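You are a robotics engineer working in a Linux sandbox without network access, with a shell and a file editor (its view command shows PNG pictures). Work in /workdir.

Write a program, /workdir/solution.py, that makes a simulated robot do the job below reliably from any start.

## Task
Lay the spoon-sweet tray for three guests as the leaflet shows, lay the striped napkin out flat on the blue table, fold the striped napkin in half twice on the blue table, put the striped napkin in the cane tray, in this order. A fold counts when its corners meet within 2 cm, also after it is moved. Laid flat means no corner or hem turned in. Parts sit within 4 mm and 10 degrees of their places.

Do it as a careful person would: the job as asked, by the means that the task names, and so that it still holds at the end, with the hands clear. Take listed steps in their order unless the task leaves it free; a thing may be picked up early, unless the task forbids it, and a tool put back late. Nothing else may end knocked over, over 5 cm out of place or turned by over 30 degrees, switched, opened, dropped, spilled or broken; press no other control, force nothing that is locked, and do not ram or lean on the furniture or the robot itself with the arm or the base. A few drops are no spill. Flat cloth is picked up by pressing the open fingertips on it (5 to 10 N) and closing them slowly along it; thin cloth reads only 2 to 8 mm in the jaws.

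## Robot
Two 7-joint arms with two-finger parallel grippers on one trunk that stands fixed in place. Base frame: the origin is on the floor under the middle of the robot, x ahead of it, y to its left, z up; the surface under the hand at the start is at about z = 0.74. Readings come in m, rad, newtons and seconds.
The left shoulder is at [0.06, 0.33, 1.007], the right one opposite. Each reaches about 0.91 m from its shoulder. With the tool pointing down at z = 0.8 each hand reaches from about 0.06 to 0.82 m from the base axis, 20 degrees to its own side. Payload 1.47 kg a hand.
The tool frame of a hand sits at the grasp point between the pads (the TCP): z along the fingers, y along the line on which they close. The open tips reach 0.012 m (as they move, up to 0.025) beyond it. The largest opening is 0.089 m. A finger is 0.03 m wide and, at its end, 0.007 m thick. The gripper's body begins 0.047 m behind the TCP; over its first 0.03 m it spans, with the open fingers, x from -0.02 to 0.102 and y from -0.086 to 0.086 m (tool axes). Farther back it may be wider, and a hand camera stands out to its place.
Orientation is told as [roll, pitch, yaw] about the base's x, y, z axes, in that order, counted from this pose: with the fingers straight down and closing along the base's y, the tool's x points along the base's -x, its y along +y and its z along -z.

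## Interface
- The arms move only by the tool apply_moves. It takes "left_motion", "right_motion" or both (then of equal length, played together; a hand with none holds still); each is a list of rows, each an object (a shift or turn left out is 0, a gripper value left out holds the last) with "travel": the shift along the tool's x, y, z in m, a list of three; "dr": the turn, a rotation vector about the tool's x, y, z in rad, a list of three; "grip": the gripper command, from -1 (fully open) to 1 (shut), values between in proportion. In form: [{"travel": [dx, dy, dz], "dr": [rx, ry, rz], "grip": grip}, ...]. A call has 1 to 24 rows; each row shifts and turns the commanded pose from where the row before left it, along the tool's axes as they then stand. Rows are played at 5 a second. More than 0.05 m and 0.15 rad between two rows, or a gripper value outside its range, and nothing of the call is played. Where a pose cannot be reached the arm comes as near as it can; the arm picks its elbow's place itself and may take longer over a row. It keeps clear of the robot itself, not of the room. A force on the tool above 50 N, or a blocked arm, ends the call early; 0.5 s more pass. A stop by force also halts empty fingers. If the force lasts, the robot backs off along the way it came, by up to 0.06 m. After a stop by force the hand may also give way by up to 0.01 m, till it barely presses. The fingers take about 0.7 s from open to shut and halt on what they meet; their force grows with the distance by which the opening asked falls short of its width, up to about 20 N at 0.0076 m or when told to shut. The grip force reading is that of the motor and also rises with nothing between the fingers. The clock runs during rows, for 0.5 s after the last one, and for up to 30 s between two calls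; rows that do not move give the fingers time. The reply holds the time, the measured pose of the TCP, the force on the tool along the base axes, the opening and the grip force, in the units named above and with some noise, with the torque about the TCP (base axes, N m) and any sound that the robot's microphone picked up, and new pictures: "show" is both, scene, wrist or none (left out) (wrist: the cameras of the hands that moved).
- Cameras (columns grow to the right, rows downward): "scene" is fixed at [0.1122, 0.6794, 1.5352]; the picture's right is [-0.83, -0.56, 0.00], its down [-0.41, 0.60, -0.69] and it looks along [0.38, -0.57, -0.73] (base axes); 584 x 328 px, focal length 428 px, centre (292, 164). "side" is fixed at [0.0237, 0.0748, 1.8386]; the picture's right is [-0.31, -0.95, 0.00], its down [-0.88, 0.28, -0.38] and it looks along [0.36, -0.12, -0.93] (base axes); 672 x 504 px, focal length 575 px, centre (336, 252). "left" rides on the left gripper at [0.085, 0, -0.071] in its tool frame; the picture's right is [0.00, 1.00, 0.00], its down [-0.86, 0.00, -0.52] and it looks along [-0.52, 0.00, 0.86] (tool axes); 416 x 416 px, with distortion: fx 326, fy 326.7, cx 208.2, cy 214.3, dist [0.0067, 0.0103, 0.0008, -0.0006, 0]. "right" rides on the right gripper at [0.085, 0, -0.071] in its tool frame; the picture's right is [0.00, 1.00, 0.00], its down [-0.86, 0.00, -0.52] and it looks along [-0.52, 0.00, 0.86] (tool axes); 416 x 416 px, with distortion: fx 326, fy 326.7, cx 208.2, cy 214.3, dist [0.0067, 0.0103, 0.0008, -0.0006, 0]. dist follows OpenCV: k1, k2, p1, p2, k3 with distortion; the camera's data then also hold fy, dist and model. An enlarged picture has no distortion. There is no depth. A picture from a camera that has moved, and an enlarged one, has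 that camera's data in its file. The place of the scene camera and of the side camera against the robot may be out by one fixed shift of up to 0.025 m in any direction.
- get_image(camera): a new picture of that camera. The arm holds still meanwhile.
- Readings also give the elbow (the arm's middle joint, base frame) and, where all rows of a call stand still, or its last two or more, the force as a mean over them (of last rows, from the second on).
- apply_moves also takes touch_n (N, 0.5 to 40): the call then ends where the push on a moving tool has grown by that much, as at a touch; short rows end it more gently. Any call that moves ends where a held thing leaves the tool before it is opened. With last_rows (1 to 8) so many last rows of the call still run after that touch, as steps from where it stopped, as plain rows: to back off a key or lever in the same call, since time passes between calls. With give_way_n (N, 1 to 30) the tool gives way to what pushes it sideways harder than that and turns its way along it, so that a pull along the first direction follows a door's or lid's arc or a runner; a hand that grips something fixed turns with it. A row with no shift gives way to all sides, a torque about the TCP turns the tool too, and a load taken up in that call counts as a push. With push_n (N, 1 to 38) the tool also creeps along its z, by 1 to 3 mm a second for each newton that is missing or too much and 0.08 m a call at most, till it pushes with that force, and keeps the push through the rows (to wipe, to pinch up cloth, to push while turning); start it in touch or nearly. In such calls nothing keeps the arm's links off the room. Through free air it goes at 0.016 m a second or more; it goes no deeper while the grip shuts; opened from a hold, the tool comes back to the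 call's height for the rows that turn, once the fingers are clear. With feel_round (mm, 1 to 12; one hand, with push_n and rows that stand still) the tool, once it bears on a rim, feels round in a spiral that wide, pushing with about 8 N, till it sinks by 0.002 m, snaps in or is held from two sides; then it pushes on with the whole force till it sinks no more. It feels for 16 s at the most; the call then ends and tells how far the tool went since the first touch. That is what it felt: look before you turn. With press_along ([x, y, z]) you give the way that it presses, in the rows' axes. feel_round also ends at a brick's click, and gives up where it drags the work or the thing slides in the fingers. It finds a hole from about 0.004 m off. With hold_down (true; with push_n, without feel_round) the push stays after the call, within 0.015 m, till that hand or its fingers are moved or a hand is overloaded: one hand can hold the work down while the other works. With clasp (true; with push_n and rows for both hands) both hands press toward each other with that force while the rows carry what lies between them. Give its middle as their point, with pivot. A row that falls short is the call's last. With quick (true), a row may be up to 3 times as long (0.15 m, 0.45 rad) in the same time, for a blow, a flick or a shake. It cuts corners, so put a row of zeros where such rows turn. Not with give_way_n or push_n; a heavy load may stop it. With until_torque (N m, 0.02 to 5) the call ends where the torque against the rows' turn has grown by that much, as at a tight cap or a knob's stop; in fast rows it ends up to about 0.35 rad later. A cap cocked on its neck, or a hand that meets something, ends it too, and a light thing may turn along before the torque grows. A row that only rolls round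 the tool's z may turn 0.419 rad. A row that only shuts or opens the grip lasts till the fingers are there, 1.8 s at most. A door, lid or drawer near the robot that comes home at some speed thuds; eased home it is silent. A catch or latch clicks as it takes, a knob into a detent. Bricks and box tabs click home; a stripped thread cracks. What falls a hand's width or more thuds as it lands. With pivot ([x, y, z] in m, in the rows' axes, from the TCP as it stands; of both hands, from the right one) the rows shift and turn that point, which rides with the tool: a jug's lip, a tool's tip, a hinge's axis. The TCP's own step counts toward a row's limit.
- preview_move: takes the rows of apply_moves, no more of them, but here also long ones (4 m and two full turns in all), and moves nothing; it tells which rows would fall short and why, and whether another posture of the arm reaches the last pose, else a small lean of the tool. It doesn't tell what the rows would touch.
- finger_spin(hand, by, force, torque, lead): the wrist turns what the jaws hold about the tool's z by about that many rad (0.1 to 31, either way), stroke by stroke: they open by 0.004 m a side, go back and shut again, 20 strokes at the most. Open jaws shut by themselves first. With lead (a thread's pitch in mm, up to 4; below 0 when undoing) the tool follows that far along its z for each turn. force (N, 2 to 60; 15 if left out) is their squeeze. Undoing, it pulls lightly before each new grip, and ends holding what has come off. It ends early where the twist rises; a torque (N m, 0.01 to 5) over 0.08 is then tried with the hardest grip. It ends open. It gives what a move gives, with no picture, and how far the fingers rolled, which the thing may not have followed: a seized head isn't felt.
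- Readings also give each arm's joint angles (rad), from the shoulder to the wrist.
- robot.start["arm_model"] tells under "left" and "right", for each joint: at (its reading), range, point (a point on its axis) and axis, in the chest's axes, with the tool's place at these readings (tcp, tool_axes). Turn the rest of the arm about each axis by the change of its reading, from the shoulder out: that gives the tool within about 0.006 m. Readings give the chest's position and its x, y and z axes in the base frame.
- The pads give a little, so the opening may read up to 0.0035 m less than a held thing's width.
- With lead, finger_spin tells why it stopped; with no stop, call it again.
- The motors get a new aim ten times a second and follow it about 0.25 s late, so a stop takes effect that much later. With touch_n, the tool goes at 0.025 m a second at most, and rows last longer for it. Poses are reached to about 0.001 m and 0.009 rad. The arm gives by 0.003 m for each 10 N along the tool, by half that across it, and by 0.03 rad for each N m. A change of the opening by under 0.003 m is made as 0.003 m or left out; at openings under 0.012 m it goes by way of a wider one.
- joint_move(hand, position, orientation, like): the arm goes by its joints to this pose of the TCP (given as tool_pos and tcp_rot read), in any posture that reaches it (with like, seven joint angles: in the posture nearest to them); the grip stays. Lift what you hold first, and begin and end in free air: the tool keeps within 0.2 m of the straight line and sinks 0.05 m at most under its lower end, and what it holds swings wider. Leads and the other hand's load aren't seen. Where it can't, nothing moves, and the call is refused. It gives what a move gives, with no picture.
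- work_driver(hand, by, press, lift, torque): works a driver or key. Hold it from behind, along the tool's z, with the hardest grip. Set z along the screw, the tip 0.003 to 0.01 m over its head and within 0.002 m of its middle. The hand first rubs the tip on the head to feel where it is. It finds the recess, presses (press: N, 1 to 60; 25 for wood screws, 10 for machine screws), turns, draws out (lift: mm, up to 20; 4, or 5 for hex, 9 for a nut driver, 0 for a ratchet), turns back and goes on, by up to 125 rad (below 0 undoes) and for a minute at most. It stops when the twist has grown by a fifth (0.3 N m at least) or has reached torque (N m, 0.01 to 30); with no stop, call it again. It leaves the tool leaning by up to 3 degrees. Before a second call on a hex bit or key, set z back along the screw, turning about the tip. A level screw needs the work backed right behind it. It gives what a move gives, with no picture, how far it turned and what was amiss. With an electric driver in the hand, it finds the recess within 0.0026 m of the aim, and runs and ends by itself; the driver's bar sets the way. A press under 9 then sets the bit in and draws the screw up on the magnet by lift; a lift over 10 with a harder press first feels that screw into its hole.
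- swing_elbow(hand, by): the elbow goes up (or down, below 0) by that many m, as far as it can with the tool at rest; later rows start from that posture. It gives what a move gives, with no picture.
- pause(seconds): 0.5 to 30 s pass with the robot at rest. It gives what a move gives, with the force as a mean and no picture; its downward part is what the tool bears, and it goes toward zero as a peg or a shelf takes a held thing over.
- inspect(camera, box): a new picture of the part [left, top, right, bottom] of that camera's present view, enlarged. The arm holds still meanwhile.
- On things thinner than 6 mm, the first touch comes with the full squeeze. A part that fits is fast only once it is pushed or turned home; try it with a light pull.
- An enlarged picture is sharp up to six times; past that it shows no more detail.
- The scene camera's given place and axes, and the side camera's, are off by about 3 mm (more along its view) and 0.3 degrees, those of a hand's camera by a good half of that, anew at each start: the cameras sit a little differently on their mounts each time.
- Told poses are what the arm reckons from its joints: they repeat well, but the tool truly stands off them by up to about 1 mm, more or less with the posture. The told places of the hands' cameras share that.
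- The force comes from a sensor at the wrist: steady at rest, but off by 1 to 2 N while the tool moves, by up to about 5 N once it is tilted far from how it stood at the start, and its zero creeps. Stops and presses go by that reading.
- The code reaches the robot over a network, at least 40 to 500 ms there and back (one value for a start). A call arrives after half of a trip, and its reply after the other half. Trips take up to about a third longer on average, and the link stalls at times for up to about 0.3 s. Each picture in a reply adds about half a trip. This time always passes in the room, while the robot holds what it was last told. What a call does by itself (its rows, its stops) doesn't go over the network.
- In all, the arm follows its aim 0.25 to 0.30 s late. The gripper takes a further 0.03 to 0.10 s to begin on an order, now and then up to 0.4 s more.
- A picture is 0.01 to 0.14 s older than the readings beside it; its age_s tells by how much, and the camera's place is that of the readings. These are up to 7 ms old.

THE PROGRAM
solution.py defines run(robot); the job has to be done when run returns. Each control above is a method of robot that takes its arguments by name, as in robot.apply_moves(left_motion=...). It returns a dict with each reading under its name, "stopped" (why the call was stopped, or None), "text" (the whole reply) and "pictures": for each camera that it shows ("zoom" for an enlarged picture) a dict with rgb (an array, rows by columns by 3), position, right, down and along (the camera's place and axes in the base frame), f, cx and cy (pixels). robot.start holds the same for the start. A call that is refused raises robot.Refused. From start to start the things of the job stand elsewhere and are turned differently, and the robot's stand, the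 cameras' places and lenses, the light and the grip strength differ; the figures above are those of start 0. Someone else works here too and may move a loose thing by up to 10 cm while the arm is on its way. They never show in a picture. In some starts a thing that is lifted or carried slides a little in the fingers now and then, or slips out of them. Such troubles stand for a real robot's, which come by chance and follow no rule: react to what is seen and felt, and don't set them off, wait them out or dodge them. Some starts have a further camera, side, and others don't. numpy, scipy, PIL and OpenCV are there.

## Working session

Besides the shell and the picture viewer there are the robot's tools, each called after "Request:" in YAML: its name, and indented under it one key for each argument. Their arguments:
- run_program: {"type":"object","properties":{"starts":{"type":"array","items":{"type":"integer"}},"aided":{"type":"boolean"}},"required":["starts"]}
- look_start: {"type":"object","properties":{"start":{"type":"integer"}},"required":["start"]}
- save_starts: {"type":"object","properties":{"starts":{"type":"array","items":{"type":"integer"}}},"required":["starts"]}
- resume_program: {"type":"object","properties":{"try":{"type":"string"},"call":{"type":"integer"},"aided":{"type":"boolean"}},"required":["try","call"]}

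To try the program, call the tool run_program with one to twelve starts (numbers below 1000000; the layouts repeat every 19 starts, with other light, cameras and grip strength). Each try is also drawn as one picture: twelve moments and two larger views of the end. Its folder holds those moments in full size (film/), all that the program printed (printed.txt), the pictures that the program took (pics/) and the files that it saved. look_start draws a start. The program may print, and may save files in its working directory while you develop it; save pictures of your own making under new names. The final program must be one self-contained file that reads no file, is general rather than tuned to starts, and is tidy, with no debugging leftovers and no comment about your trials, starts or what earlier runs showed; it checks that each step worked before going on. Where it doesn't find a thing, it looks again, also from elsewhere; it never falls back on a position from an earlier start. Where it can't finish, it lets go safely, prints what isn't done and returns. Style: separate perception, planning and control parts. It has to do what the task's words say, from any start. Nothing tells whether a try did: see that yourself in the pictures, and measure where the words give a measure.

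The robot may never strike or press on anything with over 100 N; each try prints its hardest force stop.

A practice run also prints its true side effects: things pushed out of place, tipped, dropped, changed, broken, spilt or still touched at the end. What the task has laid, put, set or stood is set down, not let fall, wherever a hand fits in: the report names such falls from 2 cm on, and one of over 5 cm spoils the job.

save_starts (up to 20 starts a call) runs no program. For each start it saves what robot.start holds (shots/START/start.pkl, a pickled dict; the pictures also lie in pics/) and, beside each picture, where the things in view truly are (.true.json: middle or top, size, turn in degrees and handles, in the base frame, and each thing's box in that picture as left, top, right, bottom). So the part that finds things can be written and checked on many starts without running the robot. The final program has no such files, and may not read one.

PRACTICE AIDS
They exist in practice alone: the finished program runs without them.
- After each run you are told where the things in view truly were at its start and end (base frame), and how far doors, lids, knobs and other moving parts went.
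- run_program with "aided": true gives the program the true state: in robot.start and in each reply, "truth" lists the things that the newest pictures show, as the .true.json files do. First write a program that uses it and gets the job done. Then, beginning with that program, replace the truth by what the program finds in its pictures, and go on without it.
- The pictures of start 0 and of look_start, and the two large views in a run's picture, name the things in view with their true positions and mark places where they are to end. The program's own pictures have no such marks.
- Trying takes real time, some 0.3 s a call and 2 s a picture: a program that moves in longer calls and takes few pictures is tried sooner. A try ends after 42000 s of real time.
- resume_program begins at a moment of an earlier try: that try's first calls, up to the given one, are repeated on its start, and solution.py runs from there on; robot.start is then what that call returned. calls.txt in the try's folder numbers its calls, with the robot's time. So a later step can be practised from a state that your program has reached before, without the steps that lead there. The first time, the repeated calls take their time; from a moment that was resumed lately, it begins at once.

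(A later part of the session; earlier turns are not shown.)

```bash
cd /workdir; ls; ls dev | head -100; wc -l dev/p*.py
```

```text
dev
layouts.pk
pics
runs
shots
solution.py
start0
v
_var.py
base.py
build.py
cam.py
cl.py
cs.sh
debug.py
e1.py
e2.py
ed.py
flat.pk
layouts.pk
lib.py
m1.py
m2.py
m3.py
m4.py
m5.py
m6.py
m7.py
m8.py
maps.py
mk.sh
mk2.py
mock.py
mont.py
moves.py
n1.py
n2.py
n3.py
old
ortho.py
p1_geometry.py
p2_perception.py
p2b_napkin.py
p3_planning.py
p3b_napkin.py
p4_control.py
p5_tray.py
p6_napkin.py
p9_run.py
pk.py
raw.py
snaps.py
state_157.pk
state_220.pk
state_221.pk
state_271.pk
sum.sh
t1.py
t10.py
t11.py
t12.py
t13.py
t14.py
t15.py
t16.py
t17.py
t18.py
t19.py
t2.py
t20.py
t21.py
t22.py
t22b.py
t23.py
t24.py
t25.py
t26.py
t27.py
t28.py
t29.py
t3.py
t30.py
t31.py
t32.py
t33.py
t34.py
t35.py
t36.py
t37.py
t38.py
t39.py
t4.py
t40.py
t41.py
t42.py
t43.py
t44.py
t45.py
t46.py
t47.py
t48.py
t49.py
t5.py
t50.py
t51.py
t52.py
t6.py
t60.py
   168 dev/p1_geometry.py
   435 dev/p2_perception.py
   168 dev/p2b_napkin.py
   154 dev/p3_planning.py
   503 dev/p3b_napkin.py
   209 dev/p4_control.py
   217 dev/p5_tray.py
   398 dev/p6_napkin.py
    12 dev/p9_run.py
     7 dev/pk.py
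  2271 total
```

```bash
cd /workdir/dev; cat p6_napkin.py
```

```text
OPT = dict(edge=True, rounds=22, run=0.02, dip=0.008, wipe=5, gap=0.0016, again=False, press=6, pace=0.08, extra=0.016, prop=0.045, clamp=0.026)


class NapkinFolder:
    """Spreads the napkin, folds it twice and lays it in the cane tray."""

    def __init__(self, bench):
        self.bench, self.arms, self.scene = bench, bench.arms, bench.scene
        self.site = self.pivot = self.basket_home = self.doubted = None
        self.shunned, self.wiped, self.spines = [], [], []
        self.last_share, self.may_turn, self.stalls, self.nearly_flat, self.vain_wipes = None, True, 0, 0, 0

    def tidy_away(self):
        self.make_room()
        try:
            self.fold_and_stow()
        finally:
            persist("the cane tray is not back in its place", self.slide_basket, self.basket_home)

    def fold_and_stow(self):
        """Goes on from each shape that looks right, and back to spreading from any other."""
        for _ in range(OPT['rounds']):
            cloth, folds = self.view(), len(self.spines)
            try:
                if not cloth.lies_folded(folds, 0.002 * (folds == 0 and self.nearly_flat > 12)):
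                    self.spines = []
                    self.flatten(cloth)
                elif folds == 1 and abs(wrap(self.spines[0] - np.pi / 2)) > 0.4:
                    self.turn(cloth, wrap(np.pi / 2 - self.spines[0]), folding_place(self.site))
                elif folds < 2:
                    self.fold(cloth, folds)
                elif OPT['again']:
                    self.nearly_flat = 0
                    self.stow(cloth)
                    note('ALL DONE')
                    self.fetch(stripes_in(self.find_basket(), self.scene))
                else:
                    return self.stow(cloth)
            except Setback as setback:
                note('SETBACK', setback)
                continue
        raise Trouble("the napkin is not " + ("laid flat and folded", "folded twice", "in the cane tray")[len(self.spines)])

    def make_room(self):
        """Chooses where the napkin is to lie, and slides the cane tray away from there for the time being."""
        bench, scene = self.bench, self.scene
        bench.take_turn("right")
        bench.calibrate("right", scene.basket)
        others = [solid for solid in scene.solids() if solid is not scene.basket]
        self.site, self.basket_home = plan_site(scene.table, others), scene.basket.xy.copy()
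        note('SITE', self.site.xy, self.site.yaw)
        self.pivot = plan_pivot(self.site, others)
        aside = scene.basket.xy + plan_shift(scene.basket, self.site, self.pivot, scene.table, others)
        persist("the cane tray is in the napkin's way", self.slide_basket, aside)

    def find_basket(self):
        bench, scene = self.bench, self.scene
        bench.take_turn("right")
        bench.travel("right", overview_pose("right", scene.basket.xy, 0.33), MAX_OPENING)
        view = bench.look("right")
        if not scene.refresh(view, scene.basket):
            bench.survey()
            raise Setback("the cane tray is not where it was")
        return view

    def slide_basket(self, goal):
        arms, bench, basket = self.arms, self.bench, self.scene.basket
        for _ in range(3):
            self.find_basket()
            basket = self.scene.basket
            shift = goal - basket.xy
            if np.linalg.norm(shift) < 0.012:
                return
            grasp = rim_grasp(basket, shift, [solid for solid in self.scene.solids() if solid is not basket])
            bench.travel("right", grasp.at_height(0.08), 0.022)
            arms.go("right", grasp.at_height(0.055))
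            if arms.go("right", grasp, touch_n=5) == "done":
                arms.set_opening(["right"], 0.0, rows=4)
                note('RIM', arms.opening("right"), shift)
                if arms.opening("right") > 0.003:
                    arms.go("right", arms.pose("right").moved(shift), speed=0.1)
                    basket.xy = basket.xy + arms.pose("right").xy - grasp.xy
                arms.set_opening(["right"], 0.016)
            arms.go("right", arms.pose("right").at_height(0.09))
        raise Setback("it does not follow the hand")

    def view(self):
        """Looks down on the napkin, from other places again until all of it is in the picture."""
        bench, scene = self.bench, self.scene
        for turn in (0.0, 0.0, 0.7, -0.7, 0.0):
            bench.take_turn("right")
            bench.travel("right", overview_pose("right", scene.napkin, 0.46, turn), MAX_OPENING)
            self.arms.unwind("right")
            cloth = Cloth([bench.look("right")], Grid.around(scene.napkin, 0.3, 0.001), scene)
            if cloth.found:
                scene.napkin = cloth.centre
            else:
                bench.survey()
            if cloth.whole:
                note('CLOTH', cloth, self.arms.robot.n)
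                return cloth
        raise Trouble("the napkin is not to be seen in full")

    def touch_down(self, hand):
        """Lowers the fingertips until they touch close over the table."""
        for _ in range(3):
            self.arms.go(hand, self.arms.pose(hand).at_height(0.015), speed=0.02, touch_n=2)
            if self.arms.pose(hand).height < TIP_LENGTH + 0.007:
                break

    def work_jaws(self, shifts, opening, push, rows):
        """Opens or shuts jaws that press on the table, while the hands shift over it."""
        arms = self.arms
        for hand in shifts:
            self.touch_down(hand)
        ramps = {hand: np.linspace(grip_command(arms.opening(hand)), grip_command(opening), rows + 1)[1:] for hand in shifts}
        steps = {hand: [*(shift @ arms.pose(hand).R[:2, :2] / rows).tolist(), 0.0] for hand, shift in shifts.items()}
        arms.play({hand: [STILL] * int(push / 5 + 1) + [{"grip": float(grip), "travel": steps[hand]} for grip in ramp]
                   for hand, ramp in ramps.items()}, push_n=push)

    def come_over(self, cloth, poses, opening):
        """Brings the hands close over poses on the cloth, if it still lies as it was seen."""
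        hands = sorted(poses, reverse=True)
        for hand in hands:
            self.bench.travel(hand, poses[hand].at_height(0.13 if reach_margin(hand, poses[hand]) > 0.02 else 0.075), opening)
        if cloth and not cloth.same_as(self.doubted) and not cloth.agrees_with(self.bench.look(hands[0]), self.scene):
            self.doubted = cloth
            raise Setback("it was moved")
        self.doubted = None
        self.arms.follow({hand: [poses[hand].at_height(0.042)] for hand in hands}, speed=0.12)

    def pinch_up(self, cloth, carry, thickness=0.0006):
        """Pinches the cloth where a carry begins."""
        arms, hands, style = self.arms, list(carry.pinches), next(iter(carry.pinches.values())).style
        self.come_over(cloth, {hand: carry.start_pose(hand) for hand in hands}, style.opening)
        self.work_jaws({hand: pinch.shift for hand, pinch in carry.pinches.items()}, 0.0, style.push, round(style.opening / 0.005))
        if arms.readings["stopped"]:
            arms.set_opening(hands, 0.0, rows=3, push_n=style.push)
        note('PINCH', *['%s%.1f' % (hand[0], 1000 * arms.opening(hand)) for hand in hands], carry.margin, style)
        if min(arms.opening(hand) for hand in hands) < thickness:
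            self.undo_pinches(carry)
            raise Setback("the jaws missed it")

    def undo_pinches(self, carry, wider=0.0):
        """Opens the jaws on the table, so that the cloth between the fingers lies flat again."""
        opening = next(iter(carry.pinches.values())).style.opening
        shifts = {hand: -turn2(self.arms.pose(hand).yaw - carry.start_pose(hand).yaw) @ pinch.shift * (1 + wider / opening)
                  for hand, pinch in carry.pinches.items()}
        self.work_jaws(shifts, opening + wider, 3, 7)
        self.rise(shifts)

    def rise(self, hands):
        self.arms.follow({hand: [self.arms.pose(hand).moved(up=0.07)] for hand in hands}, speed=0.15)

    def trace(self, carry, lines, speed=0.15):
        """Takes the hands along lines, also on from where a call ended early."""
        ways = carry.poses(lines)
        lead = next(iter(ways))
        while ways[lead]:
            outcome = self.arms.follow(ways, speed)
            if outcome in ("done", "blocked"):
                break
            note('TRACE', outcome)
            nearest = np.argmin([dist(pose.p, self.arms.pose(lead).p) for pose in ways[lead]])
            ways = {hand: way[max(nearest, 1):] for hand, way in ways.items()}

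    def stretch(self, carry):
        """Draws the hands apart until the hem between them is taut, and gives the span at which it just is not."""
        arms = self.arms
        arms.follow(carry.poses(carry.down[:1]), speed=0.012, touch_n=2)
        tips = [arms.pose(hand).p + TIP_LENGTH * arms.pose(hand).R[:, 2] for hand in HANDS]
        taut = (arms.force("right") - arms.force("left")) @ unit(tips[0] - tips[1]) / 2
        note('SPAN', carry.up[-1].span, dist(*tips), taut)
        return dist(*tips) - 0.003 - 0.001 * np.clip(taut, 0, 10)

    def flatten(self, cloth):
        """Wipes over a flaw in a napkin that is nearly flat, for as long as that helps. A flaw that outlasts
        wiping and spreading is tucked under, so the napkin is turned over. Any other napkin is spread."""
        flaw, solids = cloth.flaw(), self.scene.solids()
        if cloth.share > 0.94 and cloth.has_size(0, slack=0.012) and DEEPEST_FLAWS[0] <= flaw.depth < 0.04:
            self.nearly_flat += 1
            wipe = plan_wipe(flaw, solids)
            if wipe.margin > 0 and all(dist(flaw.xy, old.xy) > 0.04 or flaw.depth < old.depth - 0.0025 for old in self.wiped):
                return self.wipe(cloth, flaw, wipe)
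            self.vain_wipes += 1
            flip = self.vain_wipes > (flaw.depth < 0.011) and plan_flip(cloth, flaw, self.site, solids)
            if flip and flip.margin > -0.002:
                return self.flip(cloth, flip)
        self.spread(cloth)

    def flip(self, cloth, carry):
        """Lays the napkin with its free hem upside down, for the next spreading to take it by that hem."""
        note('FLIP', carry.down[-1], carry.margin)
        self.pinch_up(cloth, carry)
        self.trace(carry, carry.up + carry.down)
        self.undo_pinches(carry)
        self.scene.napkin, self.shunned, self.wiped = self.site.xy, [carry.down[2].end(hand) for hand in HANDS], []
        self.last_share, self.vain_wipes, self.may_turn = 0.4, 0, False

    def wipe(self, cloth, flaw, wipe):
        arms, hand = self.arms, wipe.hand
        note('WIPE', hand, flaw, wipe.margin)
        self.bench.take_turn(hand)
        self.come_over(cloth, {hand: wipe.poses[0]}, WIPE_OPENINGS[0])
        self.touch_down(hand)
        rows = [dict(row_between(a, b), grip=grip_command(opening))
                for a, b, opening in zip(wipe.poses, wipe.poses[1:], WIPE_OPENINGS[1:])]
        arms.play({hand: [STILL] * 4 + rows}, push_n=OPT['wipe'])
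        self.rise([hand])
        self.wiped.append(flaw)

    def iron(self, cloth):
        """Wipes outward over the open corners of a fold, which tend to curl up as they land."""
        for corner in cloth.open_corners(self.spines):
            wipe = plan_wipe(corner, self.scene.solids())
            if wipe.margin > 0:
                self.wipe(cloth, corner, wipe)
        self.wiped = []

    def slide(self, cloth, stops):
        """Presses on the napkin and takes it through stops, each a place and the turn up to there."""
        arms, (goal, turn) = self.arms, stops[-1]
        stroke = plan_sliding([(cloth.centre, 0.0), *stops], self.scene.table, self.scene.solids())
        note('TURN', stroke.hand, turn, stroke.margin)
        if stroke.margin < -0.005:
            return
        self.bench.take_turn(stroke.hand)
        self.come_over(cloth, {stroke.hand: stroke.poses[0]}, PRESS_OPENING)
        self.touch_down(stroke.hand)
        arms.play({stroke.hand: [STILL] * 3}, push_n=4)
        height = arms.pose(stroke.hand).height
        arms.go(stroke.hand, *(pose.at_height(height) for pose in stroke.poses[1:]), speed=0.08, push_n=4)
        self.rise([stroke.hand])
        self.shunned = [goal + turn2(turn) @ (spot - cloth.centre) for spot in self.shunned]
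        self.scene.napkin, self.spines = goal, [spine + turn for spine in self.spines]

    def turn(self, cloth, angle, goal):
        self.slide(cloth, [*turning_at(self.pivot, angle), (goal, angle)])

    def spread(self, cloth):
        """Lays the napkin out by two of its tips, or else by one. Where that brings no gain, the pinch is varied."""
        first = self.last_share is None
        self.shunned, self.wiped = self.shunned + [flaw.xy for flaw in self.wiped[-1:]], []
        self.stalls = 0 if first or cloth.share > min(self.last_share + 0.06, 0.85) else self.stalls + 1
        self.last_share = cloth.share
        style, carry = OTHER_STYLES[(self.stalls - 1) % len(OTHER_STYLES)] if self.stalls else PLAIN, None
        if not first and self.stalls % 4 != 3:
            carry, turn = choose_spreading(cloth, self.shunned, style, self.site, self.scene.table, self.scene.solids())
            turning = turn and (not carry or self.may_turn and cloth.share < 0.94)
            self.may_turn = not turning
            if turning:
                self.turn(cloth, turn, self.site.xy)
                cloth = self.view()
                carry, _ = choose_spreading(cloth, self.shunned, style, self.site, self.scene.table, self.scene.solids())
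        if carry:
            self.pinch_up(cloth, carry)
            self.shunned = [carry.down[-1].end(hand) for hand in HANDS]
            self.trace(carry, carry.up, 0.18)
            span = self.stretch(carry)
            self.trace(carry, [replace(line, span=span) for line in carry.down])
        else:
            tip = max(cloth.tips(), key=lambda tip: min(tip.turn, 1.0) + 2 * tip.likeness * (not first) - 8 * dist(tip.xy, (0.2, 0.0)))
            carry = plan_tug(cloth, tip, style, 0.3 if self.stalls > 1 or cloth.share < 0.3 else 0.0, self.site, self.scene.solids())
            note('TUG', tip, carry.down[0], carry.margin)
            self.pinch_up(cloth, carry)
            self.shunned = []
            self.trace(carry, carry.up + carry.down, 0.15)
        self.undo_pinches(carry, OPT['extra'])
        self.scene.napkin = self.site.xy

    def fold(self, cloth, folds):
        carry = plan_fold(cloth, folds, self.site, self.scene.table, self.scene.solids())
        if carry.margin < -0.008:
            if folds:
                self.turn(cloth, wrap(np.pi / 2 - self.spines[0]), folding_place(self.site))
            else:
                self.turn(cloth, wrap(self.site.yaw - cloth.box().yaw, np.pi / 2), self.site.xy)
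            raise Setback("it lay out of reach")
        note('FOLD', carry.up[0], carry.down[-1], carry.margin)
        (self.crease if folds else self.pinch_up)(cloth, carry)
        self.trace(carry, carry.up + carry.down, 0.12)
        self.release(carry)

    def crease(self, cloth, carry):
        """A pinch on the table is sure of both layers only at the first fold's spine. So one hand lifts a ridge
        there, and the other one clamps that ridge at the open side."""
        arms = self.arms
        loose, bound = sorted(HANDS, key=lambda hand: carry.pinches[hand].xy @ heading(self.spines[0]))
        prop, clamp = plan_ridge(carry, bound, loose)
        self.bench.take_turn(bound)
        self.pinch_up(cloth, replace(carry, pinches={bound: carry.pinches[bound]}), 0.0012)
        arms.go(bound, prop, speed=0.05)
        self.bench.travel(loose, clamp.at_height(0.125), CLAMP_OPENING)
        arms.go(loose, clamp, speed=0.08)
        arms.set_opening([loose], 0.0, rows=8)
        note('PINCH', *['%s%.1f' % (h[0], 1000 * arms.opening(h)) for h in HANDS], carry.margin, FOLD_STYLES[1], 'CLAMP', loose)
        if min(map(arms.opening, HANDS)) < 0.0012:
            arms.set_opening([loose], CLAMP_OPENING)
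            self.rise([loose])
            arms.go(bound, carry.start_pose(bound).moved(up=0.006), speed=0.05)
            self.undo_pinches(replace(carry, pinches={bound: carry.pinches[bound]}))
            raise Setback("the jaws missed it")
        span = dist(*(pose.p + 0.012 * pose.R[:, 2] for pose in map(arms.pose, HANDS)))
        carry.up, carry.down = ([replace(line, span=span) for line in lines] for lines in (carry.up, carry.down))

    def release(self, carry):
        """Draws the leaning fingers off the spine of a fold."""
        arms = self.arms
        arms.set_opening(HANDS, 0.012 + max(map(arms.opening, HANDS)), rows=3)
        arms.follow({hand: [pose.at(pose.p - 0.035 * pose.R[:, 2]), pose.at(pose.p - 0.05 * pose.R[:, 2] + 0.06 * UP)]
                     for hand, pose in zip(HANDS, map(arms.pose, HANDS))}, speed=0.1)
        arms.set_opening(HANDS, 0.04)
        self.spines = [spine + carry.down[-1].yaw - carry.up[0].yaw for spine in self.spines]
        self.spines.append(carry.down[-1].yaw)
        self.scene.napkin = carry.down[-1].middle - 0.05 * heading(self.spines[-1])
        self.shunned, self.wiped, self.last_share, self.vain_wipes = [], [], 1.0, 0

    def stow(self, cloth):
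        self.scoop(self.push_out(cloth))
        self.lay_in_basket()
        stripes = stripes_in(self.find_basket(), self.scene)
        note('SNAP stowed', self.arms.robot.n, stripes and (stripes.kind.half, self.scene.basket.inward(stripes.xy)))
        if not lies_stowed(stripes, self.scene.basket):
            self.fetch(stripes)
            raise Setback("it does not lie folded in the cane tray")

    def push_out(self, cloth):
        """Slides the folded napkin until its open corner juts out, and gives the point of the table's edge under that."""
        table, stops = self.scene.table, way_out(self.scene.table)
        ahead, edge = heading(SCOOP_YAW), scooping_place(table)
        for _ in range(4):
            diagonal = cloth.diagonal(self.spines[0] + wrap(self.spines[1] - self.spines[0]) / 2)
            box, turn = cloth.box(), wrap(SCOOP_YAW - diagonal)
            corner = box.xy - np.hypot(*box.kind.half) * heading(diagonal)
            if dist(box.xy, stops[-1]) > 0.2:
                self.slide(cloth, [(xy, turn) for xy in stops if xy[1] < box.xy[1] or xy is stops[-1]])
            else:
                seen = edge - (edge_error(cloth.view, table, edge), 0.0)
                overhang = (seen[0] - corner[0]) / ahead[0]
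                note('OVERHANG', overhang, seen, corner, turn)
                if abs(overhang - OVERHANG) < 0.006 and abs(turn) < 0.2 and dist(corner + overhang * ahead, edge) < 0.025:
                    return corner + overhang * ahead
                self.slide(cloth, [(seen + (np.hypot(*box.kind.half) - OVERHANG) * ahead + cloth.centre - box.xy, turn)])
            cloth = self.view()
            if not SHORTEST_SIDES[2, 0] / 2 < min(cloth.box().kind.half) <= max(cloth.box().kind.half) < LONGEST_SIDES[2, 1] / 2:
                break
        self.slide(cloth, [(xy, 0.0) for xy in stops[1::-1]] + [(folding_place(self.site), 0.0)])
        raise Setback("it does not lie ready at the table's edge")

    def scoop(self, edge):
        """Takes the four layers by their faces at the open corner, so that the corners stay together."""
        arms, way = self.arms, plan_scoop(edge)
        poses = [scoop_pose(point, SCOOP_YAW, SCOOP_LEAN, SCOOP_OPENING) for point in way]
        self.bench.travel("right", poses[0], SCOOP_OPENING)
        arms.go("right", *poses[1:3], speed=0.08)
        arms.go("right", *poses[3:], speed=0.03)
        self.work_upper_finger(0.0, 9)
        note('SCOOP %.1f' % (1000 * arms.opening("right")))
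        if arms.opening("right") < 0.0015:
            self.let_go_of_corner()
            raise Setback("the jaws missed its corner")
        arms.go("right", *plan_hoisting(way[-1], HANGING_DIAGONAL), speed=0.1)

    def work_upper_finger(self, opening, rows):
        """Opens or shuts the right hand's leaning jaws with the lower fingertip staying where it is."""
        arms = self.arms
        openings = np.linspace(arms.opening("right"), opening, rows + 1)
        tips = np.array([(0.0, width / 2, tip_length(width)) for width in openings])
        arms.play({"right": [{"travel": (before - after).tolist(), "grip": grip_command(width)}
                             for before, after, width in zip(tips, tips[1:], openings[1:])] + [STILL] * 2})

    def let_go_of_corner(self):
        self.work_upper_finger(0.018, 3)
        pose = self.arms.pose("right")
        self.arms.go("right", *(pose.moved(-back * unit(pose.lean), up) for back, up in ((0.022, 0.012), (0.05, 0.03), (0.06, 0.08))), speed=0.06)

    def lay_in_basket(self):
        arms, scene = self.arms, self.scene
        yaw = bearing(scene.basket.xy - SHOULDER["right"][:2]) + 1.3
        arms.go("right", viewing_pose(lifted(scene.basket.xy, 0), 0.38, yaw, CAMERA_PITCH), speed=0.12)
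        pose = arms.pose("right")
        hanging = Thing(Kind("napkin", (0.1, 0.025), 0.0, HANGING_DIAGONAL + 0.03), pose.xy, pose.yaw, pose.height - HANGING_DIAGONAL - 0.03)
        scene.refresh(self.bench.look("right"), scene.basket, [hanging], least_shift=0.004)
        stroke = plan_stowing(HANGING_DIAGONAL, scene.basket, [solid for solid in scene.solids() if solid is not scene.basket])
        note('STOW', stroke.poses[-1], stroke.margin)
        arms.go("right", stroke.poses[0].at_height(max(stroke.poses[0].height, pose.height)), *stroke.poses, speed=0.1)
        self.let_go_of_corner()

    def fetch(self, stripes):
        """Takes the napkin back to its site, if it lies on the cane tray."""
        self.spines = []
        if stripes:
            carry = plan_fetching(stripes, self.scene.basket, self.site, self.scene.solids())
            self.pinch_up(None, carry)
            self.trace(carry, carry.up + carry.down)
            self.undo_pinches(carry)
```

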